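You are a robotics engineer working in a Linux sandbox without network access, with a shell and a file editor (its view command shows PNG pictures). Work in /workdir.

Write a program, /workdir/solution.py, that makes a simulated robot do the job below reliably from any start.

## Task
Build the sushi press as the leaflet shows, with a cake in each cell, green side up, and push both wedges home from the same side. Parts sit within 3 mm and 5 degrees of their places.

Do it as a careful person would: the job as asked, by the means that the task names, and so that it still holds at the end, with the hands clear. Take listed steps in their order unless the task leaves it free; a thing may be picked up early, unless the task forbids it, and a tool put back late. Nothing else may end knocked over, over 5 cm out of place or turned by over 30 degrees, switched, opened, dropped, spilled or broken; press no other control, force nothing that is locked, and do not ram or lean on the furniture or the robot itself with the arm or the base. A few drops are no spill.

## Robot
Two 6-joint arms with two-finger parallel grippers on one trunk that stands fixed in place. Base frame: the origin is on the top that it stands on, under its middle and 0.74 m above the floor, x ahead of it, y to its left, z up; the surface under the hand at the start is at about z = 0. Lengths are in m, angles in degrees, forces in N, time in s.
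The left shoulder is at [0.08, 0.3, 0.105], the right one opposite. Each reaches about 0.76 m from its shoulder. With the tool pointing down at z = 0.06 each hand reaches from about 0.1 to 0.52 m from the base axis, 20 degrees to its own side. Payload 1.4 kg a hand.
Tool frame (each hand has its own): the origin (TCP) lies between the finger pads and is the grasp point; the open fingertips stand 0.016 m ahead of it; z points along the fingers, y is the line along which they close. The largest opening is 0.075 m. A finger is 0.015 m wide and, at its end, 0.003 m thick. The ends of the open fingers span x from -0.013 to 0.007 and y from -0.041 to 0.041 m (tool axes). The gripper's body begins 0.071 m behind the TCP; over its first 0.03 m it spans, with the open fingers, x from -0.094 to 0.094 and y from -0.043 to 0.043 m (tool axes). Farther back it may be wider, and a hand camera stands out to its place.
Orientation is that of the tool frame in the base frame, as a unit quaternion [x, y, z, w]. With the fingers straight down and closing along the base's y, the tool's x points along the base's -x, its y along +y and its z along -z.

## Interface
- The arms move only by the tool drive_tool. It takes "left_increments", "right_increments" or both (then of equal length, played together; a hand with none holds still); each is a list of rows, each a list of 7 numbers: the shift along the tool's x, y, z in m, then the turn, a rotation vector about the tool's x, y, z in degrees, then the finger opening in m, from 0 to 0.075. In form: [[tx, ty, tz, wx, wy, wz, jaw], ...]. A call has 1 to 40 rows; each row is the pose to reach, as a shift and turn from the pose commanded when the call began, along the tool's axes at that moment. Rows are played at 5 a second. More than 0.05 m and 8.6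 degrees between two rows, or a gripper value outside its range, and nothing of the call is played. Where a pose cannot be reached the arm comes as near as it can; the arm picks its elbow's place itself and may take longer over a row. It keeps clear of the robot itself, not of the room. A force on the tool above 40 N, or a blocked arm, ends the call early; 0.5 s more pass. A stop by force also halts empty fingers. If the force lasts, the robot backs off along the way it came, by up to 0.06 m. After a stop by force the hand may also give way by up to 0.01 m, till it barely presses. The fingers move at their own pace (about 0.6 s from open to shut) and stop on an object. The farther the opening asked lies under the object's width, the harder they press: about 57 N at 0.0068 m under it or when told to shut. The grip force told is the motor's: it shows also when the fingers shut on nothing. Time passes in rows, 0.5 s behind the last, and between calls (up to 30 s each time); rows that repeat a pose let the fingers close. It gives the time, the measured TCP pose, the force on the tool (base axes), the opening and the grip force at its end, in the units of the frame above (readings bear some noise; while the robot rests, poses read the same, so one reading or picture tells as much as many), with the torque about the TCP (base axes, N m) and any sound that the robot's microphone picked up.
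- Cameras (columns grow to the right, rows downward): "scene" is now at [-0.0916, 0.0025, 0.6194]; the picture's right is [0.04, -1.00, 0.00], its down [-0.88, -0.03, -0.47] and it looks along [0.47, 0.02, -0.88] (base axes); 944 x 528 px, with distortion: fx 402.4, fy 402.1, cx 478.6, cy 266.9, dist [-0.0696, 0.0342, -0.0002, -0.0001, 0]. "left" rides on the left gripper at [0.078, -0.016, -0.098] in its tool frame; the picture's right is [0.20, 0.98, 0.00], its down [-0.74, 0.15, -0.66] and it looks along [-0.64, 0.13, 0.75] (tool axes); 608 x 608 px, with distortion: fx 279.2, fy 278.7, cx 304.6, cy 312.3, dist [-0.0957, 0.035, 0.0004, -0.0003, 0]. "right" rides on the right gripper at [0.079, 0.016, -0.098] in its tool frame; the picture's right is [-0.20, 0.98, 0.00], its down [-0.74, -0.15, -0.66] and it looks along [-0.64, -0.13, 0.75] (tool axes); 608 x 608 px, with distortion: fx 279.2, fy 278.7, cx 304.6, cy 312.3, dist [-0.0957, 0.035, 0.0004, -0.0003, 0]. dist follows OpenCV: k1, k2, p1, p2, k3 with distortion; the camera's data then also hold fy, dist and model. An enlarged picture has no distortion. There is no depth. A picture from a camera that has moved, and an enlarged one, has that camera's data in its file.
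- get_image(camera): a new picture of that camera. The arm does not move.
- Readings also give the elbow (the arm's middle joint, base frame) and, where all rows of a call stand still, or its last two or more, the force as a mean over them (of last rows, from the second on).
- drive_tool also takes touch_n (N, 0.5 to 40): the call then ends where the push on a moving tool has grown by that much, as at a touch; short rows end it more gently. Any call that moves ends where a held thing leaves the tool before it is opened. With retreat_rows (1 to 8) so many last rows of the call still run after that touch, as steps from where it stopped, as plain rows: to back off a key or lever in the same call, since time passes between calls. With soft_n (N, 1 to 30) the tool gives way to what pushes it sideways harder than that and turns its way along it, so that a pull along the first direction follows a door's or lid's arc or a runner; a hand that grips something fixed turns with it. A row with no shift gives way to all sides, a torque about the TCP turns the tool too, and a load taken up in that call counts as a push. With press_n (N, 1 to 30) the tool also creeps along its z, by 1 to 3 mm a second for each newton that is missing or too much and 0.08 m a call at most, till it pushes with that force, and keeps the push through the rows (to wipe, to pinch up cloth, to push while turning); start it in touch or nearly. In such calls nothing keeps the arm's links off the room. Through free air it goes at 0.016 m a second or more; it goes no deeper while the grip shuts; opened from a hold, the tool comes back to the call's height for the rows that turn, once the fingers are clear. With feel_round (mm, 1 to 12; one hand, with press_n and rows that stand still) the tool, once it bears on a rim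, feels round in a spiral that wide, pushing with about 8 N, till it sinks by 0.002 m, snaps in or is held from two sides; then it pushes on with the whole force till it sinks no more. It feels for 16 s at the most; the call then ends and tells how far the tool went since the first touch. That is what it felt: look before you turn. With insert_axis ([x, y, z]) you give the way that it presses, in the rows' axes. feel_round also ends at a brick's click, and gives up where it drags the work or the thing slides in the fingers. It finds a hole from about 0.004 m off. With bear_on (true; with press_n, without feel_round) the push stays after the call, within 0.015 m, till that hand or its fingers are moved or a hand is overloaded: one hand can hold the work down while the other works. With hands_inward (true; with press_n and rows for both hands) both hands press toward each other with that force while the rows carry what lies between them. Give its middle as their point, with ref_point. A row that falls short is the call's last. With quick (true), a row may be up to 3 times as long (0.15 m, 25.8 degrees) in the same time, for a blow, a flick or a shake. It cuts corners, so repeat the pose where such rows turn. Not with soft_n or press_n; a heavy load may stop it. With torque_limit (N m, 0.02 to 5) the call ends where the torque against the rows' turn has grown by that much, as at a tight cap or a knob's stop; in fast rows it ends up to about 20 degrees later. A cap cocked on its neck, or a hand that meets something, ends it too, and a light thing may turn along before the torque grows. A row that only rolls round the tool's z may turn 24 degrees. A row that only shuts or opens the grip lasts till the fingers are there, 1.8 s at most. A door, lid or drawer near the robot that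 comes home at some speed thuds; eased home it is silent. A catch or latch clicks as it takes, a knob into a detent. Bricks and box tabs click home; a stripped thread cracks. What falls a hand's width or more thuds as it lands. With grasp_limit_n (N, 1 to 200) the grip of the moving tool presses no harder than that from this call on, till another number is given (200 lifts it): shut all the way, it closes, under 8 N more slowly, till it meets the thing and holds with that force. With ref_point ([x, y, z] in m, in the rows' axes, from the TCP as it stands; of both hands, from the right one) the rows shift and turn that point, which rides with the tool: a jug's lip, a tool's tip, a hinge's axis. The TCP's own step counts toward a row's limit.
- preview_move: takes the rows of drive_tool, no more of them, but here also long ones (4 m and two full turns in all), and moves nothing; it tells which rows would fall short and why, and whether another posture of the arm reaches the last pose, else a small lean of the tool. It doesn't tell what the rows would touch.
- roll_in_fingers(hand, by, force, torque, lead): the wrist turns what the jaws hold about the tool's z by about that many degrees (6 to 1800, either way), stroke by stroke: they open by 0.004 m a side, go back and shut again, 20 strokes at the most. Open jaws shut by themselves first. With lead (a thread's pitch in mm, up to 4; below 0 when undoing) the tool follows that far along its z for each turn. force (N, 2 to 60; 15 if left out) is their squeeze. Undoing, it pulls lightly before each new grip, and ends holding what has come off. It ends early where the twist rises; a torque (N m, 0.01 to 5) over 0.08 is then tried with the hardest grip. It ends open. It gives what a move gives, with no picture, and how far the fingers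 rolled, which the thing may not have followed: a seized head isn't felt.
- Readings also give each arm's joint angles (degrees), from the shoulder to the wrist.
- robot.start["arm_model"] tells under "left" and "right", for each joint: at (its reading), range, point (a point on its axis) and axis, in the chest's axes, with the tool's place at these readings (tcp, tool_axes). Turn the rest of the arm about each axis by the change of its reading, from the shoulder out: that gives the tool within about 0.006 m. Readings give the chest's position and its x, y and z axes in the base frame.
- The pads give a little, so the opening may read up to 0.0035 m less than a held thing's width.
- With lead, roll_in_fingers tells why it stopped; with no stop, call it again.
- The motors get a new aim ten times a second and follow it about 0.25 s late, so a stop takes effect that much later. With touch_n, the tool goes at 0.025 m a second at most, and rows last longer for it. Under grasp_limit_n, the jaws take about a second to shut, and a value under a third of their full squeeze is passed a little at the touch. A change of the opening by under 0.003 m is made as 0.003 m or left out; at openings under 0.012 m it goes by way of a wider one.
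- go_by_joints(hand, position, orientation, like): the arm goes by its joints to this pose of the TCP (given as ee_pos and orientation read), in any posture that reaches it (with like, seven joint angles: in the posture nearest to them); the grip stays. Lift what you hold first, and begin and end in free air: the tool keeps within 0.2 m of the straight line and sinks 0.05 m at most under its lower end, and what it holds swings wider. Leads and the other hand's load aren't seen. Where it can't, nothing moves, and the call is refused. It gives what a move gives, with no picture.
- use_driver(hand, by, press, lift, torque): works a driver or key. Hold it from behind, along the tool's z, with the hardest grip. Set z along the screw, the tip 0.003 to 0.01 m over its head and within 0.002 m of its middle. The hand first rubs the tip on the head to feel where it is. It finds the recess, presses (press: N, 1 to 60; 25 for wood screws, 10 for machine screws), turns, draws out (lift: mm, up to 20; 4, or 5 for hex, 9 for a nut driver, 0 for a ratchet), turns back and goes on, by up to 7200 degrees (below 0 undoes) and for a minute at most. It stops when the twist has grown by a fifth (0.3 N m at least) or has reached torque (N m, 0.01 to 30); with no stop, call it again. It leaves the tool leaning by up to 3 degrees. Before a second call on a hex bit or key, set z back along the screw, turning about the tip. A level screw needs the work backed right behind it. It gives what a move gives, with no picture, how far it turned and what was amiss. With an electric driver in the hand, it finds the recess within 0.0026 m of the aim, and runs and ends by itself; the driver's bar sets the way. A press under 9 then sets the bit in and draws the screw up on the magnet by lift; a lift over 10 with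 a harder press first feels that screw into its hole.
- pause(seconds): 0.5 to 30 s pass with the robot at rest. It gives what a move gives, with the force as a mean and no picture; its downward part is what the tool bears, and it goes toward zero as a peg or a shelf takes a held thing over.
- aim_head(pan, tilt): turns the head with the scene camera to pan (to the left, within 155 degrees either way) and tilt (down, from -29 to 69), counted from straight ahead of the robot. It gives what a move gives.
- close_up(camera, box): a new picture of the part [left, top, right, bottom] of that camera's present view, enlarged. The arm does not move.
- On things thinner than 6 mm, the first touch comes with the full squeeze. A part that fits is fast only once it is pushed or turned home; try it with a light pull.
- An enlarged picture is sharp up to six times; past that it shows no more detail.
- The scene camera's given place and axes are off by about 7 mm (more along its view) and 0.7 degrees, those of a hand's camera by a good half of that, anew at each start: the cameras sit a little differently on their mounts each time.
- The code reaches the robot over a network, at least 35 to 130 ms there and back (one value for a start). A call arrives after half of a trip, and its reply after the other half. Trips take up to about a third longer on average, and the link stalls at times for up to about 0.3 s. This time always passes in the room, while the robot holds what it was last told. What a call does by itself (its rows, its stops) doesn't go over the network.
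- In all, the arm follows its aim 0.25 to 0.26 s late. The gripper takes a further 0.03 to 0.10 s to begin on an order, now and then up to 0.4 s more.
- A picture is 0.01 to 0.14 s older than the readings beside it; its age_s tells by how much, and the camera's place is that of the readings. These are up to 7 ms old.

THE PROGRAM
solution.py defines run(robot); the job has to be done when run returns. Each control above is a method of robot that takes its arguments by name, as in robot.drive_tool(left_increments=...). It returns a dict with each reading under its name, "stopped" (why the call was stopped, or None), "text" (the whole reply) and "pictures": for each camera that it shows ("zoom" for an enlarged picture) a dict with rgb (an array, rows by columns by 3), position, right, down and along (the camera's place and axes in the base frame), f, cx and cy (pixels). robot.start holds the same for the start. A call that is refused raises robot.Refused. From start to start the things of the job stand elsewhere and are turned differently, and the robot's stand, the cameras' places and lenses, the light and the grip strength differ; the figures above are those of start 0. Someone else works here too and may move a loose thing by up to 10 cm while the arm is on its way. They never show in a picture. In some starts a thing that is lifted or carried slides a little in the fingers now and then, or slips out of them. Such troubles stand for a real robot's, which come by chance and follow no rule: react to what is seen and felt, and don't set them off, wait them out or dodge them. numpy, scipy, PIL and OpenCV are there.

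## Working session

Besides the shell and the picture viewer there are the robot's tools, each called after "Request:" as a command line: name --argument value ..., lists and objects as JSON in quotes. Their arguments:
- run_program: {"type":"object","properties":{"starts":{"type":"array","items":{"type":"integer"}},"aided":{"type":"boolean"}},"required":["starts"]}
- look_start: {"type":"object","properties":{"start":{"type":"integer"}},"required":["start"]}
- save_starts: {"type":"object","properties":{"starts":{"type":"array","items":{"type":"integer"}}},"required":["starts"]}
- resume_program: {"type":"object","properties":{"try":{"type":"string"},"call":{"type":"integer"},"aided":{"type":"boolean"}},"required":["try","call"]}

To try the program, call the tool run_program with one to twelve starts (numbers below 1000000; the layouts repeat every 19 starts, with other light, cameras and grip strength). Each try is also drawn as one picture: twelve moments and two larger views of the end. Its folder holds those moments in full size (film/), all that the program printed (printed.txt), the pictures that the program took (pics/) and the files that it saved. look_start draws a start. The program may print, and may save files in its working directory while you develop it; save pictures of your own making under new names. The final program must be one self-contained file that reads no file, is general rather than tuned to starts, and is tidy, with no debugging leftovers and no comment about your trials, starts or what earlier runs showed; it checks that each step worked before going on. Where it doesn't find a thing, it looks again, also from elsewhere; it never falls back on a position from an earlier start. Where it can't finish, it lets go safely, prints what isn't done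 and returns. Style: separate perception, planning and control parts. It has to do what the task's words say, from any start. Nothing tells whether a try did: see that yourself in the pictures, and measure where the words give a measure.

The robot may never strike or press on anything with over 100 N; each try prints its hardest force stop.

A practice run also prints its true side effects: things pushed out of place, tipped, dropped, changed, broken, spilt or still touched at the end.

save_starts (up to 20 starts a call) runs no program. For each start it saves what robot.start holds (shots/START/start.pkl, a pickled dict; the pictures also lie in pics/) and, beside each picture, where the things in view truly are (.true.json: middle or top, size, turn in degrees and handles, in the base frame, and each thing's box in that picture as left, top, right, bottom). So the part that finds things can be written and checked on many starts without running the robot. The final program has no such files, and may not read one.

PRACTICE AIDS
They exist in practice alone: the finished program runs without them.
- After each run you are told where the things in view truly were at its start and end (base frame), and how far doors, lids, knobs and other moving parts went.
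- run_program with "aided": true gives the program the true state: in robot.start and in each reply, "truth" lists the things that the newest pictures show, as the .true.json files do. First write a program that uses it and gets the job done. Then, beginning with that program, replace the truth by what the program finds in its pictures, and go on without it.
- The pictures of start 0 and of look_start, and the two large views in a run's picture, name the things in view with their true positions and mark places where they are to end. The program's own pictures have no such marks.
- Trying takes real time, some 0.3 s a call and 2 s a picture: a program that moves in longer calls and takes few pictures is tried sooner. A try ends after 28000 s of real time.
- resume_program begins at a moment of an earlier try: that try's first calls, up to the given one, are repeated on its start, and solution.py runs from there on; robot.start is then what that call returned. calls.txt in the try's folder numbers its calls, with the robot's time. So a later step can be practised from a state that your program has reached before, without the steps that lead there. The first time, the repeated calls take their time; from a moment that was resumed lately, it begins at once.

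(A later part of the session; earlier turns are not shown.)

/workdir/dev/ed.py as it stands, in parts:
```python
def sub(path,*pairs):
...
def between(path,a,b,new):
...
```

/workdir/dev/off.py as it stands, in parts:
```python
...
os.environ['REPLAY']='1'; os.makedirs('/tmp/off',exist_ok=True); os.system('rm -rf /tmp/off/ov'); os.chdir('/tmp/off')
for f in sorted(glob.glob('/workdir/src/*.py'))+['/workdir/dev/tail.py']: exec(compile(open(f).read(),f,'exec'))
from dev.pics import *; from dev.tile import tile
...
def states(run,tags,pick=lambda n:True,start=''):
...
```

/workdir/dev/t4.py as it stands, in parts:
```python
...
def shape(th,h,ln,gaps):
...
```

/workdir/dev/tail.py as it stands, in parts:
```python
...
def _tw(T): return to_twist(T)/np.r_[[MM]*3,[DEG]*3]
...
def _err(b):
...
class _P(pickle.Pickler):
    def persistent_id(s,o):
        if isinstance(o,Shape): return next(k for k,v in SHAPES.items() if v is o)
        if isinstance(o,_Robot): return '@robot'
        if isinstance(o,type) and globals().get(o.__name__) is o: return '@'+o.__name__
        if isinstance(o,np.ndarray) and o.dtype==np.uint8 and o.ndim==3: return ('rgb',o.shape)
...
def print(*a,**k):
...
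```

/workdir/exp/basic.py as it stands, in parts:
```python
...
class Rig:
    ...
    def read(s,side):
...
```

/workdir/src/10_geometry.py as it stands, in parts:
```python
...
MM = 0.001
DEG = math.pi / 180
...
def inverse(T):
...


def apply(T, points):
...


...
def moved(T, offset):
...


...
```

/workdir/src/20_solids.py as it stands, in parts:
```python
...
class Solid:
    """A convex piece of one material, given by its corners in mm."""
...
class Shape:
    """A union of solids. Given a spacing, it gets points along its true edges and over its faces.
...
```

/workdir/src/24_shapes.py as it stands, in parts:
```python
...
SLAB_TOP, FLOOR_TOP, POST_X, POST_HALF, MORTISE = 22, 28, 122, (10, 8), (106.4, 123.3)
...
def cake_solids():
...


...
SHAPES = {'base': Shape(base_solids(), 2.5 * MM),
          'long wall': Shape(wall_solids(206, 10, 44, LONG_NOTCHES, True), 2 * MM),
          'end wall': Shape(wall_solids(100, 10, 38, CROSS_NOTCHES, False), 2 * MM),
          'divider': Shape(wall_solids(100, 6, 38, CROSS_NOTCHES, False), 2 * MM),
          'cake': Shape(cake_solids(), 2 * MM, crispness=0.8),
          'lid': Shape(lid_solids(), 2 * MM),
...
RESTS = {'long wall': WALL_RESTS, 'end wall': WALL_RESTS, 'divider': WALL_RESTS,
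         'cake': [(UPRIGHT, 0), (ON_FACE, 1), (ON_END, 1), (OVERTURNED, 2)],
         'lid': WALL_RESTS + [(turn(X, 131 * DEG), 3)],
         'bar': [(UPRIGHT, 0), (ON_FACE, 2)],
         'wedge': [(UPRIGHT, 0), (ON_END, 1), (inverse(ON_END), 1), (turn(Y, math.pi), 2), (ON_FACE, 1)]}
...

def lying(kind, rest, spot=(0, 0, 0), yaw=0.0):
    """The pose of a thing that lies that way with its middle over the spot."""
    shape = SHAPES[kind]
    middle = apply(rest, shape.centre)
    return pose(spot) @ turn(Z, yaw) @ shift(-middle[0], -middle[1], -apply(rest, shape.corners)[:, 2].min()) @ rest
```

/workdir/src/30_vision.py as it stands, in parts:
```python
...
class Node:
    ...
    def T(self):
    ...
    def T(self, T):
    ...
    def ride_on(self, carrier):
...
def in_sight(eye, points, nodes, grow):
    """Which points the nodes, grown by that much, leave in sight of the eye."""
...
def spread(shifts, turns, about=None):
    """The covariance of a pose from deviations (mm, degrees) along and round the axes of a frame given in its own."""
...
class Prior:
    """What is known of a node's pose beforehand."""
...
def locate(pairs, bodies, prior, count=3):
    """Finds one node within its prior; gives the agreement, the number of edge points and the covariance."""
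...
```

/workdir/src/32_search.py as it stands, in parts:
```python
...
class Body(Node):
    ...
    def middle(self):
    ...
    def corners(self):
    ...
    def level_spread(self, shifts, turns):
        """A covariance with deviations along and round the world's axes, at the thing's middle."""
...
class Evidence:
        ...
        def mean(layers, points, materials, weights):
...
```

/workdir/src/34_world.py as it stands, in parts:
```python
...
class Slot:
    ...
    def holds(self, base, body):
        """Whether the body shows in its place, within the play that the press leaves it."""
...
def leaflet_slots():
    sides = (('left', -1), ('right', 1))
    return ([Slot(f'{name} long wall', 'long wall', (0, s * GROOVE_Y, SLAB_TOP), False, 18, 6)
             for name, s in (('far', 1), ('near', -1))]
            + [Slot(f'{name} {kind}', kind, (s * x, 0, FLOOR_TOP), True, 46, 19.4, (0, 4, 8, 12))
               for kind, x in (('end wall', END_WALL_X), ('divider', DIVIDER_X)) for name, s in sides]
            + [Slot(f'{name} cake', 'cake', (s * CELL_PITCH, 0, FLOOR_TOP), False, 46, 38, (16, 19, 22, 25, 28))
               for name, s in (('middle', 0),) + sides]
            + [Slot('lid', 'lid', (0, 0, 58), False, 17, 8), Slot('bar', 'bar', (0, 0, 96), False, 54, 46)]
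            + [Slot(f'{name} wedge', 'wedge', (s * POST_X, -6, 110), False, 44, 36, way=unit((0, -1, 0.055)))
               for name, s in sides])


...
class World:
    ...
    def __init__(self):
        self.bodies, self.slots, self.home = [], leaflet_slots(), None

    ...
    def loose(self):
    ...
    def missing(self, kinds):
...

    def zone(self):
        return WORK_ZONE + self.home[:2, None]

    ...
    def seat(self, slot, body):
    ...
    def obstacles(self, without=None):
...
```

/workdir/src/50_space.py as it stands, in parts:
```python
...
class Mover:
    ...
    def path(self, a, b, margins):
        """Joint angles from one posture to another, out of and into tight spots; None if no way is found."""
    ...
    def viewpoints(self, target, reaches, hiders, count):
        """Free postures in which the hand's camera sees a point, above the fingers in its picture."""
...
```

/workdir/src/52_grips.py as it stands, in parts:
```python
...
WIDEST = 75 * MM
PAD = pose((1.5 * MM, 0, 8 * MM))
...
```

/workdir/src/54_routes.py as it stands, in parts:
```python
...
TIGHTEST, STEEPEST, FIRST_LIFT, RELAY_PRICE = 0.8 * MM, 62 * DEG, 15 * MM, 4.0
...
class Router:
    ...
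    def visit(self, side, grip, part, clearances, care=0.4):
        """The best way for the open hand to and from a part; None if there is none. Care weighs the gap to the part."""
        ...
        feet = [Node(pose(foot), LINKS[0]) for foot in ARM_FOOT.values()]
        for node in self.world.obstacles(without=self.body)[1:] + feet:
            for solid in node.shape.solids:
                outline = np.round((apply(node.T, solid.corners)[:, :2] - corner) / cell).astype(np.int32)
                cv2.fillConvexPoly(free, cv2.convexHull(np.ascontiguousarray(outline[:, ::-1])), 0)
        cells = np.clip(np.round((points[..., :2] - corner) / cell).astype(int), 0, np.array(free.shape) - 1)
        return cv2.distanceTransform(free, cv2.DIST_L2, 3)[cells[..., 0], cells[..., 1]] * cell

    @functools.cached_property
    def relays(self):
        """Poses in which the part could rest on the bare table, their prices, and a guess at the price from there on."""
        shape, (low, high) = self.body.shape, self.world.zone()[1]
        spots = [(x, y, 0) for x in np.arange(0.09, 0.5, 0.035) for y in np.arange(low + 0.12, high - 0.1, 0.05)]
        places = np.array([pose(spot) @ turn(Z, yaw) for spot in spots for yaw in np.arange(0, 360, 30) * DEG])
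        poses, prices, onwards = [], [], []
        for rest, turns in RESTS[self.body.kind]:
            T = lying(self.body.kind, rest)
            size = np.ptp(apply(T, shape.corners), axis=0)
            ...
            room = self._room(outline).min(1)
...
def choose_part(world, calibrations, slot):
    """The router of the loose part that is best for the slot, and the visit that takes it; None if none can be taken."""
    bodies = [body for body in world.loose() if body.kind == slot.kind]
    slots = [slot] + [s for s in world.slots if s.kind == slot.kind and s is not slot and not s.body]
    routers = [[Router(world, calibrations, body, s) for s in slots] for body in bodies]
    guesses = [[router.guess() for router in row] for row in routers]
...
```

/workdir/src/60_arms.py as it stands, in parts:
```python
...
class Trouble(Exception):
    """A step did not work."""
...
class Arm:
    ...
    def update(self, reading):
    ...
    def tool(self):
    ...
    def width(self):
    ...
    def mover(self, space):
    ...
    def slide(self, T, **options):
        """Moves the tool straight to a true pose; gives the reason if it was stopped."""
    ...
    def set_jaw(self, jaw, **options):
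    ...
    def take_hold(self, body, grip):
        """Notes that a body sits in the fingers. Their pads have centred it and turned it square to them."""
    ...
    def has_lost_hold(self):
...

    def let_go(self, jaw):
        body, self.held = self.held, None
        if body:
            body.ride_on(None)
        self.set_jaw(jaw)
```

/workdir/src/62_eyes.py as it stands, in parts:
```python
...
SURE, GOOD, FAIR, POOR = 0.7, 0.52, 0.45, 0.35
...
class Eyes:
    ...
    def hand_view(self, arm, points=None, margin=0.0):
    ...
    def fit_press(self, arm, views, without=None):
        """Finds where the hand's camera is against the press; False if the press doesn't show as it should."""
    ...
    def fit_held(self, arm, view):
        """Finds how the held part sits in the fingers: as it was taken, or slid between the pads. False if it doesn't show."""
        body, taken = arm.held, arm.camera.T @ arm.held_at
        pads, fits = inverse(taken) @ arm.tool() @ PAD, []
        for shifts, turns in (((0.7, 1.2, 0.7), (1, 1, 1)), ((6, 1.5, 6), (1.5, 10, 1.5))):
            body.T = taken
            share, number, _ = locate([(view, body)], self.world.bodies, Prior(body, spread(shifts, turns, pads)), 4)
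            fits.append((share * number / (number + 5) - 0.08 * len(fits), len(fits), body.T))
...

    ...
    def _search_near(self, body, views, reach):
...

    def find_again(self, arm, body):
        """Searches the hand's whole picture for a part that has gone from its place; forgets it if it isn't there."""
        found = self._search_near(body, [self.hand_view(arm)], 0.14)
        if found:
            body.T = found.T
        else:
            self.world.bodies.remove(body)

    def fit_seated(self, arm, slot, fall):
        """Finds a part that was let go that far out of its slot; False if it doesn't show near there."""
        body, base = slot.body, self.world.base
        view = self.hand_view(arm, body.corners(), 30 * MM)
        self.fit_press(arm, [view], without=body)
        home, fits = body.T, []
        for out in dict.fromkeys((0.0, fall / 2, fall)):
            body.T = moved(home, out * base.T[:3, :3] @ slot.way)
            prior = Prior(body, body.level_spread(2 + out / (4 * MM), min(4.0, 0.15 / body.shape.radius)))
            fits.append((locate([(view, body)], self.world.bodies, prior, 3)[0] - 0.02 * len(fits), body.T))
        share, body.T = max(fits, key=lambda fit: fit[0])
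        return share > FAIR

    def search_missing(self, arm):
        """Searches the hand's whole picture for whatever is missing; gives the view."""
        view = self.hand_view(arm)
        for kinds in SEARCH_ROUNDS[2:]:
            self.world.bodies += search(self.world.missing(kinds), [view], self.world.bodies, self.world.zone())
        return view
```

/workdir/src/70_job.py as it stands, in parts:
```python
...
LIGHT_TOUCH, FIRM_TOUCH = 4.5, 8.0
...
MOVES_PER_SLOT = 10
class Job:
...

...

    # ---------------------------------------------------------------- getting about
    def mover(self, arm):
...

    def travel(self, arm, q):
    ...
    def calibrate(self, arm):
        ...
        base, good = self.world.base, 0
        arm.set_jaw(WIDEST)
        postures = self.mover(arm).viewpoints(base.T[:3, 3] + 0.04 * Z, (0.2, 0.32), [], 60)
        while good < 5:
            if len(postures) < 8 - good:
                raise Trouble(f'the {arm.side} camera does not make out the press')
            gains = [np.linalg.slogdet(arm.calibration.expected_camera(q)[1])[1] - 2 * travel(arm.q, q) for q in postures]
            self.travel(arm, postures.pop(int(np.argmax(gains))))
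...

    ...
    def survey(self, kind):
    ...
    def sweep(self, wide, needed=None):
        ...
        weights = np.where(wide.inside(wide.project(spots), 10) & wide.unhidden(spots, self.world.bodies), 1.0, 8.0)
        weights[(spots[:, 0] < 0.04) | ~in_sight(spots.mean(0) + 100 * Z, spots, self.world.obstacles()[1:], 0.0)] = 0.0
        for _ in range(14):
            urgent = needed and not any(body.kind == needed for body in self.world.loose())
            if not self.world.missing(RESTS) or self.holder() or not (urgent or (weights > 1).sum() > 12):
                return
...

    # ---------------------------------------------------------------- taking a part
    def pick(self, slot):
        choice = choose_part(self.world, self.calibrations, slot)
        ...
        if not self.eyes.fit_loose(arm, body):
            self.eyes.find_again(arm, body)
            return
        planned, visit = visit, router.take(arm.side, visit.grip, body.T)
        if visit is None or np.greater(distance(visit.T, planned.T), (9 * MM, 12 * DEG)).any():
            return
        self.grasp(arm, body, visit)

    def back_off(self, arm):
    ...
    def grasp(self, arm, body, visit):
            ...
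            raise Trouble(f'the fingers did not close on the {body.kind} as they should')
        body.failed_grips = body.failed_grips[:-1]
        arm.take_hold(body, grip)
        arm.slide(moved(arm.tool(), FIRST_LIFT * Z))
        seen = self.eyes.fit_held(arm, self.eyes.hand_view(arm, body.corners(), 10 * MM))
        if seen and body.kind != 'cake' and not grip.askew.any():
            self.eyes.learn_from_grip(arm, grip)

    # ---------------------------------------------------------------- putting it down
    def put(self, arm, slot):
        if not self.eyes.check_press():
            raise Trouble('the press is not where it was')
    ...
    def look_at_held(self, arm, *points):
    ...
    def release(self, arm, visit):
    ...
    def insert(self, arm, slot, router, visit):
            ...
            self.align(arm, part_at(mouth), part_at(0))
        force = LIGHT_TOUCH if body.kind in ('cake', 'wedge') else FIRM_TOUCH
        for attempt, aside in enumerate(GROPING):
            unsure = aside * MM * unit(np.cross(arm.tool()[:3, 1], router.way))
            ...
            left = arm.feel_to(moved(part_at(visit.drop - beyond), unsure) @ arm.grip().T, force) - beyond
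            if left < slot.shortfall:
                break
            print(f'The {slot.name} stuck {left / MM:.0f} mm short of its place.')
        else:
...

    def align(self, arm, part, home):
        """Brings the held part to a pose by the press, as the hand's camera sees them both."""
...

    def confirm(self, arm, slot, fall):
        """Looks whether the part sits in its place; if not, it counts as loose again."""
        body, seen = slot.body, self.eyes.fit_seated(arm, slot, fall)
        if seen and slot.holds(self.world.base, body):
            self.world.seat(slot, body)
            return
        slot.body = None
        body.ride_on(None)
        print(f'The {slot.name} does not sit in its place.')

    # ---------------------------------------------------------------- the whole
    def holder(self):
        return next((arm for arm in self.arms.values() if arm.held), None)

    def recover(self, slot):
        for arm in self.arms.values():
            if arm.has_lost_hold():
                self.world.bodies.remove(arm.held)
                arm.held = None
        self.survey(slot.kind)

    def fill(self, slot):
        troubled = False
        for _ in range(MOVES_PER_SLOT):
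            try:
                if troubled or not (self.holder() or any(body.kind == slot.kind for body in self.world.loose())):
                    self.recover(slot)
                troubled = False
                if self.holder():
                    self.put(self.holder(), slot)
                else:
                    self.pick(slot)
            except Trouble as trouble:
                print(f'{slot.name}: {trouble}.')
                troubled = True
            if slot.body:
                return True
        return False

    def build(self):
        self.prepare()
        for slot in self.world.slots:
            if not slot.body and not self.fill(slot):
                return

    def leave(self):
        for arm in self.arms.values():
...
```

View /workdir/dev/a.png

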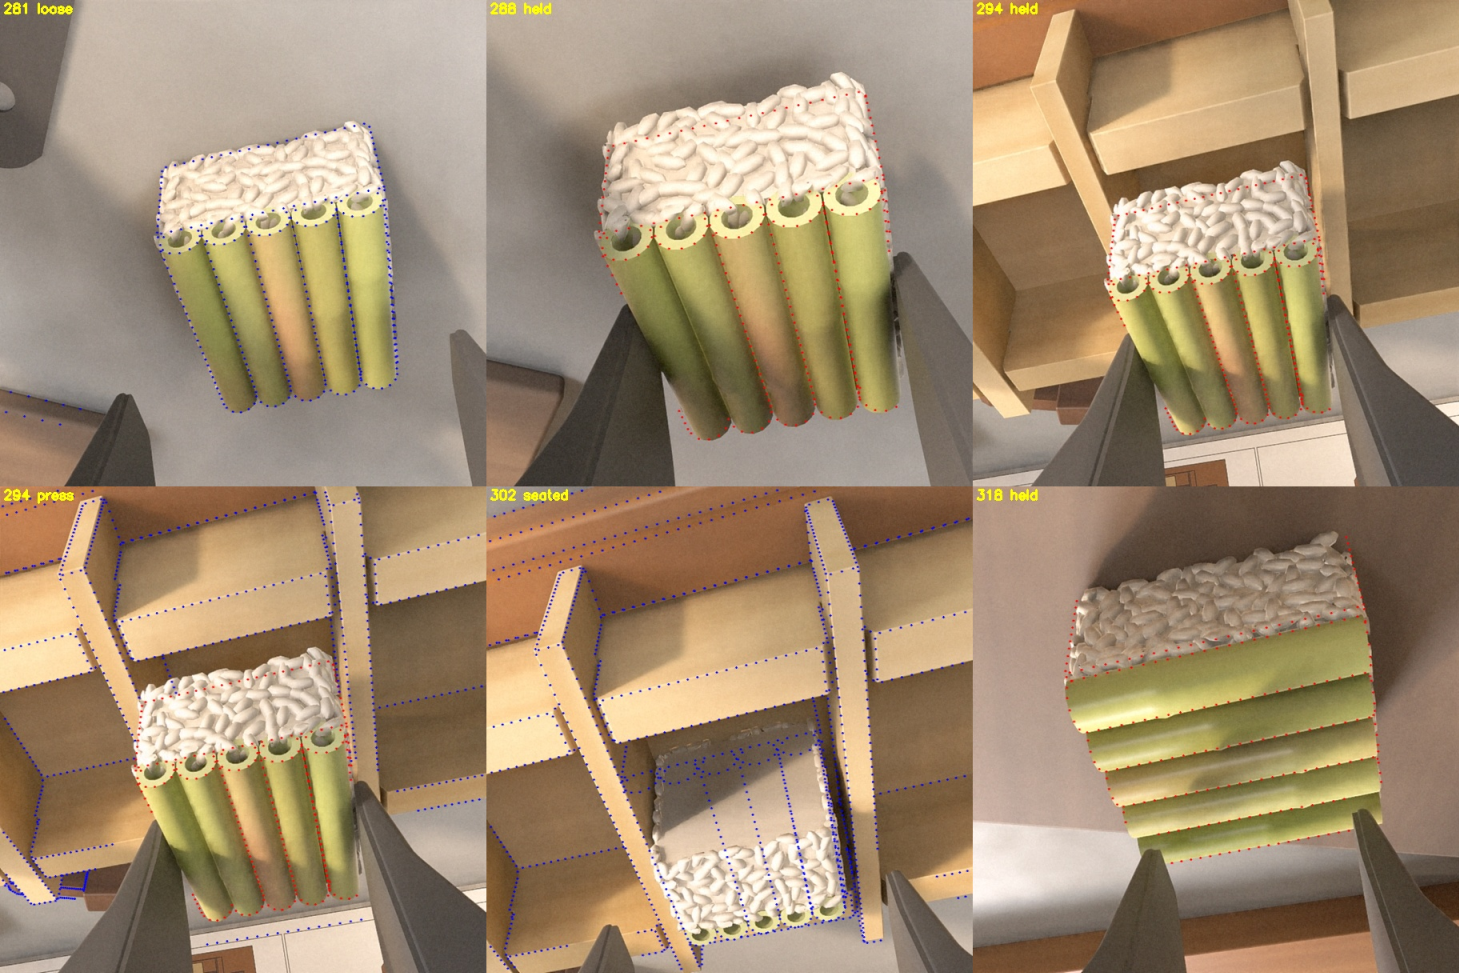

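```bash
cd /workdir && cat dev/t6.py | head -30; cat > dev/t7.py <<'EOF'
exec(open('/workdir/dev/off.py').read())
def squashed(axis,ratio):
    s=np.ones(3); s[axis]=ratio
    return Shape([Solid(x.corners/MM*s,x.material) for x in cake_solids()],2*MM,0.8)
for run in ('020','015'):
  for n,tag,job,(arm,) in states(run,'fit_held',lambda n:n in (288,294,318,368,374,437,444) if run=='020' else n>277):
    body=arm.held
    if body.kind!='cake': continue
    view=job.eyes.hand_view(arm)
    taken=arm.camera.T@arm.held_at; pads=inverse(taken)@arm.tool()@PAD
    axis=int(np.abs(pads[:3,1]).argmax())
    print(run,n,'w %.1f'%(arm.width()/MM),'axis',axis)
    for ratio in (1,.97,.94,.91,.88,.85):
        t=time.time(); body.shape=squashed(axis,ratio); t=time.time()-t
        body.T=taken
        sh,num,_=locate([(view,body)],job.world.bodies,Prior(body,spread((6,1.5,6),(1.5,10,1.5),pads)),4)
        P=inverse(arm.tool()@PAD)
        print('   ',ratio,'%.2f/%d'%(sh,num),_tw(P@body.T@inverse(P@taken)),_err(body),'%.2f'%t)
EOF
python3 dev/t7.py 2>&1 | cut -c1-150 | head -90
```

```text
exec(open('/workdir/dev/off.py').read())
PAL=np.array([(0,0,0),(120,230,255),(0,120,255),(30,30,120),(70,90,120),(0,200,0),(255,255,255),(150,150,150)],np.uint8)
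ims=[];ims2=[]
for n,tag,job,ex in states('015','fit_press',lambda n:n in(154,210,228,346)):
    arm=ex[0]; v=job.eyes.hand_view(arm,job.world.base.corners())
    ims.append(v.rgb[...,::-1]); ims2.append(cv2.resize(PAL[v.chances.argmax(-1)],(608,608),interpolation=0))
    job.eyes.fit_press(arm,[v],*[job.world.slots[6].body]*(n==346))
cv2.imwrite('/workdir/dev/a.png',tile(ims+ims2,4,.5))
020 288 w 41.3 axis 0
   0  671 #288 !! 020 288 w 41.3 axis 0
    1 0.62/257 [-5.4 -0.6  6.5 -0.2 -3.  -0.5] err [ 5.7  1.6 -5.6] yaw 128/-53 tilt 3/0 0.60
   1  671 #288 !!     1 0.62/257 [-5.4 -0.6  6.5 -0.2 -3.  -0.5] err [ 5.7  1.6 -5.6] yaw 128/-53 tilt 3/0 0.60
    0.97 0.68/334 [-4.  -0.3  4.4 -0.4 -2.1 -0.4] err [ 3.8  0.7 -3.9] yaw 128/-53 tilt 2/0 0.61
   2  671 #288 !!     0.97 0.68/334 [-4.  -0.3  4.4 -0.4 -2.1 -0.4] err [ 3.8  0.7 -3.9] yaw 128/-53 tilt 2/0 0.61
    0.94 0.64/259 [-1.8  0.1  1.2 -0.1 -0.5 -0.2] err [ 1.  -1.  -1.4] yaw 127/-53 tilt 0/0 0.59
   3  671 #288 !!     0.94 0.64/259 [-1.8  0.1  1.2 -0.1 -0.5 -0.2] err [ 1.  -1.  -1.4] yaw 127/-53 tilt 0/0 0.59
    0.91 0.63/273 [-0.2  0.5 -1.2 -0.   0.4 -0. ] err [-1.  -2.1  0.5] yaw 127/-53 tilt 0/0 0.37
   4  671 #288 !!     0.91 0.63/273 [-0.2  0.5 -1.2 -0.   0.4 -0. ] err [-1.  -2.1  0.5] yaw 127/-53 tilt 0/0 0.37
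    0.88 0.66/338 [ 1.5  0.8 -3.8  0.3  1.3  0.1] err [-3.1 -3.4  2.6] yaw 127/-53 tilt 1/0 0.32
   5  671 #288 !!     0.88 0.66/338 [ 1.5  0.8 -3.8  0.3  1.3  0.1] err [-3.1 -3.4  2.6] yaw 127/-53 tilt 1/0 0.32
    0.85 0.58/336 [ 4.4  1.3 -7.8  0.7  3.2  0.1] err [-6.7 -5.6  5.7] yaw 127/-53 tilt 3/0 0.31
   5  671 #288 !!     0.85 0.58/336 [ 4.4  1.3 -7.8  0.7  3.2  0.1] err [-6.7 -5.6  5.7] yaw 127/-53 tilt 3/0 0.31
020 294 w 41.3 axis 0
   5  681 #294 !! 020 294 w 41.3 axis 0
    1 0.64/258 [-0.1  0.   0.1 -0.1 -0.  -0.3] err [ 6.7 -1.4 -5.5] yaw 90/-90 tilt 0/3 0.39
   6  681 #294 !!     1 0.64/258 [-0.1  0.   0.1 -0.1 -0.  -0.3] err [ 6.7 -1.4 -5.5] yaw 90/-90 tilt 0/3 0.39
    0.97 0.72/334 [ 1.6  0.4 -2.7 -0.   1.1  0. ] err [ 4.2 -1.  -3.3] yaw 90/-90 tilt 1/3 0.46
   7  681 #294 !!     0.97 0.72/334 [ 1.6  0.4 -2.7 -0.   1.1  0. ] err [ 4.2 -1.  -3.3] yaw 90/-90 tilt 1/3 0.46
    0.94 0.77/237 [ 3.4  0.7 -5.6 -0.2  2.4  0.3] err [ 1.5 -0.6 -0.9] yaw 90/-90 tilt 2/3 0.30
   7  681 #294 !!     0.94 0.77/237 [ 3.4  0.7 -5.6 -0.2  2.4  0.3] err [ 1.5 -0.6 -0.9] yaw 90/-90 tilt 2/3 0.30
    0.91 0.78/250 [ 4.9  1.1 -8.2 -0.   3.4  0.5] err [-0.7 -0.3  1.2] yaw 90/-90 tilt 3/3 0.41
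   8  681 #294 !!     0.91 0.78/250 [ 4.9  1.1 -8.2 -0.   3.4  0.5] err [-0.7 -0.3  1.2] yaw 90/-90 tilt 3/3 0.41
    0.88 0.76/327 [  6.3   1.4 -10.7   0.1   4.    0.7] err [-2.7  0.   3.3] yaw 89/-90 tilt 4/3 0.40
   9  681 #294 !!     0.88 0.76/327 [  6.3   1.4 -10.7   0.1   4.    0.7] err [-2.7  0.   3.3] yaw 89/-90 tilt 4/3 0.40
    0.85 0.69/338 [  8.9   2.  -14.6   0.8   5.8   0.8] err [-6.6  0.4  6.4] yaw 89/-90 tilt 6/3 0.30
   9  681 #294 !!     0.85 0.69/338 [  8.9   2.  -14.6   0.8   5.8   0.8] err [-6.6  0.4  6.4] yaw 89/-90 tilt 6/3 0.30
020 318 w 38.3 axis 1
   9  724 #318 !! 020 318 w 38.3 axis 1
    1 0.89/217 [ 2.6  0.2 14.  -0.3 -0.6 -0.4] err [ 1.3 -2.3 -0.9] yaw 112/-69 tilt 1/0 0.42
  10  724 #318 !!     1 0.89/217 [ 2.6  0.2 14.  -0.3 -0.6 -0.4] err [ 1.3 -2.3 -0.9] yaw 112/-69 tilt 1/0 0.42
    0.97 0.80/231 [ 3.4  0.4 12.5  0.6  0.1 -0.1] err [ 1.  -1.   0.5] yaw 111/-69 tilt 1/0 0.38
  11  724 #318 !!     0.97 0.80/231 [ 3.4  0.4 12.5  0.6  0.1 -0.1] err [ 1.  -1.   0.5] yaw 111/-69 tilt 1/0 0.38
    0.94 0.77/226 [ 3.6  1.  12.3  1.2  0.7  0.1] err [ 1.4 -0.4  0.8] yaw 111/-69 tilt 2/0 0.39
  11  724 #318 !!     0.94 0.77/226 [ 3.6  1.  12.3  1.2  0.7  0.1] err [ 1.4 -0.4  0.8] yaw 111/-69 tilt 2/0 0.39
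    0.91 0.78/225 [ 3.3  1.9 13.   0.8  0.3 -0. ] err [ 2.5 -0.6  0.1] yaw 111/-69 tilt 1/0 0.28
  12  724 #318 !!     0.91 0.78/225 [ 3.3  1.9 13.   0.8  0.3 -0. ] err [ 2.5 -0.6  0.1] yaw 111/-69 tilt 1/0 0.28
    0.88 0.79/209 [ 3.7  2.5 12.2  1.1  0.7  0.1] err [2.8 0.3 0.9] yaw 111/-69 tilt 1/0 0.31
  12  724 #318 !!     0.88 0.79/209 [ 3.7  2.5 12.2  1.1  0.7  0.1] err [2.8 0.3 0.9] yaw 111/-69 tilt 1/0 0.31
    0.85 0.75/215 [ 3.2  3.4 13.1  0.9  0.1  0. ] err [ 3.9 -0.2  0. ] yaw 111/-69 tilt 1/0 0.30
  13  724 #318 !!     0.85 0.75/215 [ 3.2  3.4 13.1  0.9  0.1  0. ] err [ 3.9 -0.2  0. ] yaw 111/-69 tilt 1/0 0.30
020 368 w 46.5 axis 1
  13  819 #368 !! 020 368 w 46.5 axis 1
    1 0.76/213 [-3.5 -0.2  5.2 -0.5 -2.6 -0.7] err [ 2.1 -6.9 -4.4] yaw 112/-68 tilt 3/0 0.44
  14  819 #368 !!     1 0.76/213 [-3.5 -0.2  5.2 -0.5 -2.6 -0.7] err [ 2.1 -6.9 -4.4] yaw 112/-68 tilt 3/0 0.44
    0.97 0.76/206 [-2.2  0.   3.2 -0.2 -1.4 -0.5] err [ 1.6 -4.9 -2.6] yaw 112/-68 tilt 2/0 0.40
  14  819 #368 !!     0.97 0.76/206 [-2.2  0.   3.2 -0.2 -1.4 -0.5] err [ 1.6 -4.9 -2.6] yaw 112/-68 tilt 2/0 0.40
    0.94 0.75/208 [-0.7  0.4  1.1 -0.1 -0.2 -0.4] err [ 1.2 -2.7 -0.7] yaw 112/-68 tilt 0/0 0.35
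  15  819 #368 !!     0.94 0.75/208 [-0.7  0.4  1.1 -0.1 -0.2 -0.4] err [ 1.2 -2.7 -0.7] yaw 112/-68 tilt 0/0 0.35
    0.91 0.69/213 [ 0.   0.7 -0.1  1.   0.2  0.2] err [ 1.  -1.5  0.3] yaw 111/-68 tilt 1/0 0.29
  15  819 #368 !!     0.91 0.69/213 [ 0.   0.7 -0.1  1.   0.2  0.2] err [ 1.  -1.5  0.3] yaw 111/-68 tilt 1/0 0.29
    0.88 0.67/212 [ 3.2  1.1 -4.5  0.7  3.1 -0.2] err [-0.4  3.1  4.4] yaw 111/-68 tilt 3/0 0.36
  16  819 #368 !!     0.88 0.67/212 [ 3.2  1.1 -4.5  0.7  3.1 -0.2] err [-0.4  3.1  4.4] yaw 111/-68 tilt 3/0 0.36
    0.85 0.68/200 [-0.9  2.5  1.3  0.8 -0.3 -0.1] err [ 3.1 -2.2 -0.9] yaw 111/-68 tilt 1/0 0.31
  16  819 #368 !!     0.85 0.68/200 [-0.9  2.5  1.3  0.8 -0.3 -0.1] err [ 3.1 -2.2 -0.9] yaw 111/-68 tilt 1/0 0.31
020 374 w 46.5 axis 1
  17  833 #374 !! 020 374 w 46.5 axis 1
    1 0.77/240 [ 0.8 -0.   0.5 -0.2 -2.  -0.1] err [-0.   3.5 -5.9] yaw -90/89 tilt 2/2 0.29
  17  833 #374 !!     1 0.77/240 [ 0.8 -0.   0.5 -0.2 -2.  -0.1] err [-0.   3.5 -5.9] yaw -90/89 tilt 2/2 0.29
    0.97 0.77/233 [ 1.8  0.3 -1.4 -0.  -0.8  0.2] err [-0.3  1.7 -4. ] yaw -90/89 tilt 1/2 0.35
  18  833 #374 !!     0.97 0.77/233 [ 1.8  0.3 -1.4 -0.  -0.8  0.2] err [-0.3  1.7 -4. ] yaw -90/89 tilt 1/2 0.35
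    0.94 0.76/208 [ 3.4  0.7 -4.   0.2  0.4  0.3] err [-0.7 -0.7 -1.7] yaw -90/89 tilt 1/2 0.29
  18  833 #374 !!     0.94 0.76/208 [ 3.4  0.7 -4.   0.2  0.4  0.3] err [-0.7 -0.7 -1.7] yaw -90/89 tilt 1/2 0.29
    0.91 0.68/215 [ 4.8  0.9 -6.6  0.7  2.5  0.8] err [-0.9 -3.2  0.8] yaw -91/89 tilt 3/2 0.35
  19  833 #374 !!     0.91 0.68/215 [ 4.8  0.9 -6.6  0.7  2.5  0.8] err [-0.9 -3.2  0.8] yaw -91/89 tilt 3/2 0.35
    0.88 0.67/208 [ 6.3  1.2 -9.2  1.1  4.5  0.9] err [-1.3 -5.8  3.4] yaw -91/89 tilt 5/2 0.45
  20  833 #374 !!     0.88 0.67/208 [ 6.3  1.2 -9.2  1.1  4.5  0.9] err [-1.3 -5.8  3.4] yaw -91/89 tilt 5/2 0.45
    0.85 0.67/200 [ 2.9  2.8 -3.1  0.5  0.6  0.7] err [-2.9 -0.1 -2.4] yaw -91/89 tilt 1/2 0.28
  20  833 #374 !!     0.85 0.67/200 [ 2.9  2.8 -3.1  0.5  0.6  0.7] err [-2.9 -0.1 -2.4] yaw -91/89 tilt 1/2 0.28
020 437 w 43.6 axis 1
  20  952 #437 !! 020 437 w 43.6 axis 1
    1 0.57/217 [-2.2 -2.3  2.7 -0.5 -1.3 -0.6] err [ 0.2  1.8 -2.5] yaw 143/142 tilt 1/0 0.32
  21  952 #437 !!     1 0.57/217 [-2.2 -2.3  2.7 -0.5 -1.3 -0.6] err [ 0.2  1.8 -2.5] yaw 143/142 tilt 1/0 0.32
    0.97 0.59/212 [-0.7 -1.9  0.5 -0.4 -0.1 -0.4] err [ 1.8  0.2 -0.5] yaw 143/142 tilt 0/0 0.29
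  21  952 #437 !!     0.97 0.59/212 [-0.7 -1.9  0.5 -0.4 -0.1 -0.4] err [ 1.8  0.2 -0.5] yaw 143/142 tilt 0/0 0.29
    0.94 0.62/209 [-3.6 -0.3  4.9 -0.9 -2.5 -1. ] err [-2.7  1.7 -4.6] yaw 143/142 tilt 3/0 0.28
  22  952 #437 !!     0.94 0.62/209 [-3.6 -0.3  4.9 -0.9 -2.5 -1. ] err [-2.7  1.7 -4.6] yaw 143/142 tilt 3/0 0.28
    0.91 0.67/206 [-2.3 -0.2  2.8 -0.5 -1.5 -0.3] err [-1.2  0.2 -2.6] yaw 143/142 tilt 2/0 0.28
  22  952 #437 !!     0.91 0.67/206 [-2.3 -0.2  2.8 -0.5 -1.5 -0.3] err [-1.2  0.2 -2.6] yaw 143/142 tilt 2/0 0.28
    0.88 0.70/201 [-0.5  0.   0.2 -0.1 -0.1 -0. ] err [ 0.7 -1.6 -0.3] yaw 142/142 tilt 0/0 0.35
  23  952 #437 !!     0.88 0.70/201 [-0.5  0.   0.2 -0.1 -0.1 -0. ] err [ 0.7 -1.6 -0.3] yaw 142/142 tilt 0/0 0.35
    0.85 0.67/201 [ 1.4  0.4 -2.5  0.4  1.4  0.1] err [ 2.8 -3.6  2.2] yaw 142/142 tilt 1/0 0.53
  24  952 #437 !!     0.85 0.67/201 [ 1.4  0.4 -2.5  0.4  1.4  0.1] err [ 2.8 -3.6  2.2] yaw 142/142 tilt 1/0 0.53
020 444 w 43.6 axis 1
  24  963 #444 !! 020 444 w 43.6 axis 1
    1 0.69/232 [-6.5 -1.3  8.2  0.4 -6.8 -1. ] err [ 2.4  7.2 -9.3] yaw 91/90 tilt 7/1 0.32
  25  963 #444 !!     1 0.69/232 [-6.5 -1.3  8.2  0.4 -6.8 -1. ] err [ 2.4  7.2 -9.3] yaw 91/90 tilt 7/1 0.32
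    0.97 0.71/226 [-5.3 -1.   6.5  0.7 -5.5 -0.7] err [ 2.1  5.3 -7.7] yaw 90/90 tilt 6/1 0.30
  25  963 #444 !!     0.97 0.71/226 [-5.3 -1.   6.5  0.7 -5.5 -0.7] err [ 2.1  5.3 -7.7] yaw 90/90 tilt 6/1 0.30
```

```bash
cd /workdir && grep -E "PICK|PUT|end" runs/013_start1/dev.txt runs/015_start1/dev.txt | cut -c1-110 | head -40; cat dev/ed.py; cat dev/patch.py; cat mk.sh
```

```text
runs/013_start1/dev.txt:  42   17 #10       end wall    q0.84 [414.6 504.6  18.9] tilt 0 err [-0.4 -0.4 -0.1] 
runs/013_start1/dev.txt:  42   17 #10       end wall    q0.74 [483.7 365.9  19.7] tilt 6 err [ 4.7  2.9 -4.3] 
runs/013_start1/dev.txt:  46   17 #10 PICK far long wall left w10 tilt 0  jaw 28 g0.6 c0.0 drop None at [219.8
runs/013_start1/dev.txt:  91  124 #38 PUT left w10 tilt 1  jaw 20 g0.0 c1.2 drop 0.0 at [357.7   6.3  61.9]
runs/013_start1/dev.txt: 107  147 #49 PICK near long wall left w10 tilt 0  jaw 28 g0.6 c0.0 drop None at [277.
runs/013_start1/dev.txt: 118  169 #62 PUT left w10 tilt 1  jaw 20 g0.0 c0.1 drop 0.0 at [291.6   7.   62.6]
runs/013_start1/dev.txt: 140  192 #74 PICK left end wall left w10 tilt 15 cam-low jaw 28 g1.7 c0.0 drop None a
runs/013_start1/dev.txt: 147  216 #80     loose end wall True 0.83/193 moved [ 0.9  0.7  0.2 -0.5 -0.6  0.5] c
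runs/013_start1/dev.txt: 153  224 #88 PUT left w10 tilt 14 cam-low jaw 20 g0.0 c2.6 drop 0.004 at [370.9  94.2
runs/013_start1/dev.txt: 172  248 #101 PICK right end wall left w10 tilt 24 cam-low jaw 28 g2.7 c0.0 drop None
runs/013_start1/dev.txt: 176  260 #106     loose end wall True 0.83/247 moved [ 0.1  1.4  2.2 -0.1  0.4  0.3] 
runs/013_start1/dev.txt: 182  268 #114 PUT left w10 tilt 30 cam-low jaw 20 g0.0 c2.3 drop 0.004 at [272.8 -78.
runs/013_start1/dev.txt: 194  287 #124 !! The right end wall stuck 12 mm short of its place.
runs/013_start1/dev.txt: 209  301 #136 PICK left divider left w6 tilt 15 cam-low jaw 32 g0.5 c0.1 drop None at
runs/013_start1/dev.txt: 224  330 #155       end wall    q0.84 [324.3  94.2  47. ] tilt 0 err [-0.7 -1.8  0. ]
runs/013_start1/dev.txt: 224  330 #155       end wall    q0.74 [324.7 -77.8  47. ] tilt 0 err [-0.3 -0.8  0. ]
runs/013_start1/dev.txt: 225  330 #155 PICK left divider left w6 tilt 15 cam-low jaw 32 g0.5 c0.0 drop None at
runs/013_start1/dev.txt: 240  358 #172       end wall    q0.84 [324.3  94.2  47. ] tilt 0 err [-0.7 -1.8  0. ]
runs/013_start1/dev.txt: 240  358 #172       end wall    q0.74 [324.7 -77.8  47. ] tilt 0 err [-0.3 -0.8  0. ]
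runs/013_start1/dev.txt: 241  358 #172 PICK left divider left w6 tilt 15 cam-low jaw 32 g0.5 c0.0 drop None at
runs/013_start1/dev.txt: 258  387 #189       end wall    q0.84 [324.3  94.2  47. ] tilt 0 err [-0.7 -1.8  0. ]
runs/013_start1/dev.txt: 258  387 #189       end wall    q0.74 [324.7 -77.8  47. ] tilt 0 err [-0.3 -0.8  0. ]
runs/013_start1/dev.txt: 259  387 #189 PICK left divider left w6 tilt 15 cam-low jaw 32 g0.5 c0.0 drop None at
runs/013_start1/dev.txt: 274  416 #206       end wall    q0.84 [324.3  94.2  47. ] tilt 0 err [-0.7 -1.8  0. ]
runs/013_start1/dev.txt: 274  416 #206       end wall    q0.74 [324.7 -77.8  47. ] tilt 0 err [-0.3 -0.8  0. ]
runs/013_start1/dev.txt: 275  416 #206 PICK left divider left w6 tilt 15 cam-low jaw 32 g0.5 c0.0 drop None at
runs/013_start1/dev.txt: 291  445 #223       end wall    q0.84 [324.3  94.2  47. ] tilt 0 err [-0.7 -1.8  0. ]
runs/013_start1/dev.txt: 291  445 #223       end wall    q0.74 [324.7 -77.8  47. ] tilt 0 err [-0.3 -0.8  0. ]
runs/013_start1/dev.txt: 292  445 #223 PICK left divider left w6 tilt 15 cam-low jaw 32 g0.5 c0.0 drop None at
runs/013_start1/dev.txt: 307  474 #240       end wall    q0.84 [324.3  94.2  47. ] tilt 0 err [-0.7 -1.8  0. ]
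runs/013_start1/dev.txt: 307  474 #240       end wall    q0.74 [324.7 -77.8  47. ] tilt 0 err [-0.3 -0.8  0. ]
runs/013_start1/dev.txt: 308  474 #240 PICK left divider left w6 tilt 15 cam-low jaw 32 g0.5 c0.0 drop None at
runs/013_start1/dev.txt: 324  503 #257       end wall    q0.84 [324.3  94.2  47. ] tilt 0 err [-0.7 -1.8  0. ]
runs/013_start1/dev.txt: 324  503 #257       end wall    q0.74 [324.7 -77.8  47. ] tilt 0 err [-0.3 -0.8  0. ]
runs/013_start1/dev.txt: 326  503 #257 PICK left divider left w6 tilt 15 cam-low jaw 32 g0.5 c0.0 drop None at
runs/013_start1/dev.txt: 341  533 #274       end wall    q0.84 [324.3  94.2  47. ] tilt 0 err [-0.7 -1.8  0. ]
runs/013_start1/dev.txt: 341  533 #274       end wall    q0.74 [324.7 -77.8  47. ] tilt 0 err [-0.3 -0.8  0. ]
runs/013_start1/dev.txt: 342  533 #274 PICK left divider left w6 tilt 15 cam-low jaw 32 g0.5 c0.0 drop None at
runs/013_start1/dev.txt: 357  562 #291       end wall    q0.84 [324.3  94.2  47. ] tilt 0 err [-0.7 -1.8  0. ]
runs/013_start1/dev.txt: 357  562 #291       end wall    q0.74 [324.7 -77.8  47. ] tilt 0 err [-0.3 -0.8  0. ]
def sub(path,*pairs):
    path='/workdir/'+path; s=open(path).read()
    for a,b in zip(pairs[::2],pairs[1::2]):
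        assert s.count(a)==1,(path,s.count(a),a)
        s=s.replace(a,b)
    open(path,'w').write(s)
def between(path,a,b,new):
    path='/workdir/'+path; s=open(path).read(); i=s.index(a); j=s.index(b,i) if b else len(s)
    open(path,'w').write(s[:i]+new+s[j:])
pass
#!/bin/bash
cat "$@" > /workdir/solution.py
```

```bash
cd /workdir && cat > /tmp/e.py <<'EOF'
import sys; sys.path.insert(0,'/workdir/dev')
from ed import *
sub('src/24_shapes.py','''def lying(kind,''','''@functools.cache
def squashed_cake(axis, share):
    """A cake that the fingers have squeezed to that share of its width along one axis."""
    cake, scale = SHAPES['cake'], np.where(np.arange(3) == axis, share, 1.0)
    solids = [Solid((cake.centre + (solid.corners - cake.centre) * scale) / MM, solid.material) for solid in cake.solids]
    return Shape(solids, 2 * MM, cake.crispness)


def lying(kind,''')
sub('src/62_eyes.py','''        pads, fits = inverse(taken) @ arm.tool() @ PAD, []
''','''        pads, fits = inverse(taken) @ arm.tool() @ PAD, []
        if body.kind == 'cake':
            body.shape = squashed_cake(int(np.abs(pads[:3, 1]).argmax()), min(1.0, round(arm.width() / arm.held_width, 2)))
''')
between('src/62_eyes.py','    def find_again(','    def search_missing','''    def find_again(self, arm, body):
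        """Searches the hand's whole picture for a part that has gone from its place; forgets it if it isn't there."""
        found = self._search_near(body, [self.hand_view(arm)], 0.14)
        if found:
            body.T = found.T
        else:
            self.world.forget(body)

    def fit_seated(self, arm, slot, fall):
        """Finds a part that was let go that far out of its slot; False if it doesn't show near there."""
        body, base = slot.body, self.world.base
        view = self.hand_view(arm, body.corners(), 30 * MM)
        self.fit_press(arm, [view], without=body)
        home, twist = body.T, min(4.0, 0.15 / body.shape.radius)
        guesses = [(moved(home, out * base.T[:3, :3] @ slot.way), 2 + out / (4 * MM), twist + out / (3 * MM))
                   for out in dict.fromkeys((0.0, fall / 2, fall))]
        if body.kind == 'cake':
            guesses += [(home @ lying('cake', rest, yaw=k * 90 * DEG), 4, 5) for rest, _ in RESTS['cake'][1:] for k in range(4)]
        fits = []
        for body.T, slack, twist in guesses:
            share, number, _ = locate([(view, body)], self.world.bodies, Prior(body, body.level_spread(slack, twist)), 3)
            fits.append((share * number / (number + 5) - 0.04 * bool(fits), body.T))
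            if fits[0][0] > SURE:
                break
        share, T = max(fits, key=lambda fit: fit[0])
        body.T = T if share > FAIR else home
        return share > FAIR

''')
sub('src/34_world.py','self.bodies, self.slots, self.home = [], leaflet_slots(), None','self.bodies, self.slots, self.home, self.lost_at = [], leaflet_slots(), None, None',
'''    def zone(self):''','''    def forget(self, body):
        self.bodies.remove(body)
        self.lost_at = body.middle()

    def on_press(self, body):
        """Whether a loose part lies on the press or in it."""
        points = apply(inverse(self.base.T) @ body.T, body.shape.face_points)
        return ((np.abs(points[:, :2]) < self.base.shape.high[:2]).all(1) & (points[:, 2] > SLAB_TOP * MM)).mean() > 0.3

    def zone(self):''','(16, 19, 22, 25, 28)','(22, 25, 28, 31)')
sub('src/54_routes.py','''    bodies = [body for body in world.loose() if body.kind == slot.kind]
''','''    bodies = [body for body in world.loose() if body.kind == slot.kind]
    bodies = [body for body in bodies if world.on_press(body)] or bodies
''')
sub('src/60_arms.py','''    def let_go(self, jaw):
        body, self.held = self.held, None
        if body:
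            body.ride_on(None)
        self.set_jaw(jaw)
''','''    def part_with(self):
        """Notes that the held body no longer rides in the fingers; gives it."""
        body, self.held = self.held, None
        body.ride_on(None)
        body.shape = SHAPES[body.kind]
        return body

    def let_go(self, jaw):
        self.part_with()
        self.set_jaw(jaw)
''')
J='src/70_job.py'
sub(J,'''        weights[(spots[:, 0] < 0.04) | ~in_sight(spots.mean(0) + 100 * Z, spots, self.world.obstacles()[1:], 0.0)] = 0.0
''','''        weights[(spots[:, 0] < 0.04) | ~in_sight(spots.mean(0) + 100 * Z, spots, self.world.obstacles()[1:], 0.0)] = 0.0
        if self.world.lost_at is not None:
            weights *= 1 + 30 * (np.linalg.norm((spots - self.world.lost_at)[:, :2], axis=1) < 0.06)
''',
'''            urgent = needed and not any(body.kind == needed for body in self.world.loose())
''','''            urgent = needed and self.lacks(needed)
''',
'''            arm.set_jaw(WIDEST)
            postures = self.mover(arm).viewpoints(target, (0.2, 0.33), self.world.obstacles()[1:], 12)
            if postures:
                self.travel(arm, min(postures, key=lambda q: travel(arm.q, q)))
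                view = self.eyes.search_missing(arm)
''','''            if self.turn_camera_to(arm, target):
                view = self.eyes.search_missing(arm)
''',
'''    # ---------------------------------------------------------------- taking a part
''','''    def lacks(self, kind):
        """Whether no part of that kind is known to lie about, or one of them has been lost."""
        lost = self.world.lost_at is not None and self.world.missing([kind])
        return bool(lost) or not any(body.kind == kind for body in self.world.loose())

    def turn_camera_to(self, arm, target, without=None):
        """Takes the hand to a new place from which its camera sees a point; False if there is none."""
        self.back_off(arm)
        arm.set_jaw(WIDEST)
        postures = self.mover(arm).viewpoints(target, (0.17, 0.3), self.world.obstacles(without)[1:], 12)
        postures = [q for q in postures if travel(arm.q, q) > 60 * MM]
        if postures:
            self.travel(arm, min(postures, key=lambda q: travel(arm.q, q)))
        return bool(postures)

    # ---------------------------------------------------------------- taking a part
''',
'''            self.eyes.find_again(arm, body)
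            return
''','''            self.eyes.find_again(arm, body)
            return
        if slot.holds(self.world.base, body):
            self.world.seat(slot, body)
            return
''',
'''        body.failed_grips = body.failed_grips[:-1]
        arm.take_hold(body, grip)
        arm.slide(moved(arm.tool(), FIRST_LIFT * Z))
        seen = self.eyes.fit_held(arm, self.eyes.hand_view(arm, body.corners(), 10 * MM))
''','''        arm.take_hold(body, grip)
        height = body.middle()[2]
        arm.slide(moved(arm.tool(), FIRST_LIFT * Z))
        seen = self.eyes.fit_held(arm, self.eyes.hand_view(arm, body.corners(), 10 * MM))
        if body.middle()[2] < height + FIRST_LIFT / 2:
            self.release(arm, visit)
            raise Trouble(f'the {body.kind} did not come up with the fingers')
        body.failed_grips = body.failed_grips[:-1]
''',
'''        force = LIGHT_TOUCH if body.kind in ('cake', 'wedge') else FIRM_TOUCH
''','''        force = LIGHT_TOUCH if body.kind in ('cake', 'lid', 'wedge') else FIRM_TOUCH
''',
'''            if left < slot.shortfall:
                break
''','''            if body.kind == 'cake' and self.has_slid(arm):
                print(f'The {slot.name} has slid in the fingers.')
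                arm.slide(moved(arm.tool(), slot.clear - visit.drop) * Z)
                return
            if left < slot.shortfall:
                break
'''.replace("moved(arm.tool(), slot.clear - visit.drop) * Z","moved(arm.tool(), (slot.clear - visit.drop) * Z)"),
'''    def align(self''','''    def has_slid(self, arm):
        before = arm.held.corners()
        self.look_at_held(arm)
        return np.linalg.norm(arm.held.corners() - before, axis=1).max() > 4 * MM

    def align(self''')
between(J,'    def confirm(','    # ------','''    def confirm(self, arm, slot, fall):
        """Looks whether the part sits in its place, if need be also from elsewhere; if not, it counts as loose again."""
        body, seen = slot.body, False
        for attempt in range(3):
            if not attempt or self.turn_camera_to(arm, body.middle() + body.shape.centre[2] * Z, body):
                self.world.seat(slot, body)
                seen = self.eyes.fit_seated(arm, slot, fall)
            if seen and (attempt or slot.holds(self.world.base, body)):
                break
        if seen and slot.holds(self.world.base, body):
            self.world.seat(slot, body)
            return
        print(f'The {slot.name} does not sit in its place.')
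        slot.body = None
        body.ride_on(None)
        if not seen:
            self.world.forget(body)

''')
between(J,'    def recover(','    def build(','''    def recover(self, slot):
        """Finds out anew where things are after something went wrong."""
        for arm in self.arms.values():
            if arm.has_lost_hold():
                body = arm.part_with()
                self.back_off(arm)
                arm.set_jaw(WIDEST)
                self.eyes.find_again(arm, body)
        self.survey(slot.kind)
        if not self.holder() and self.lacks(slot.kind):
            raise Trouble(f'a {slot.kind} is not to be found')

    def fill(self, slot):
        troubled = False
        for _ in range(MOVES_PER_SLOT):
            try:
                if troubled or (not self.holder() and self.lacks(slot.kind)):
                    self.recover(slot)
                troubled = False
                if self.holder():
                    self.put(self.holder(), slot)
                else:
                    self.pick(slot)
            except Trouble as trouble:
                print(f'{slot.name}: {trouble}.')
                troubled = True
            if slot.body:
                self.world.lost_at = None
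                return True
        return False

''')
sub('dev/tail.py',"if isinstance(o,Shape): return next(k for k,v in SHAPES.items() if v is o)","if isinstance(o,Shape): return next((k for k,v in SHAPES.items() if v is o),'cake')")
EOF
python3 /tmp/e.py && cat > dev/patch.py <<'EOF'
job.world.lost_at=None
for s,t in zip(job.world.slots,leaflet_slots()):
    b=s.body; s.__dict__.update(t.__dict__); s.body=b
EOF
./mk.sh src/*.py dev/tail.py && python3 -c "import solution" && cat dev/resume.txt
```

```text
/workdir/runs/015_start1 277
```

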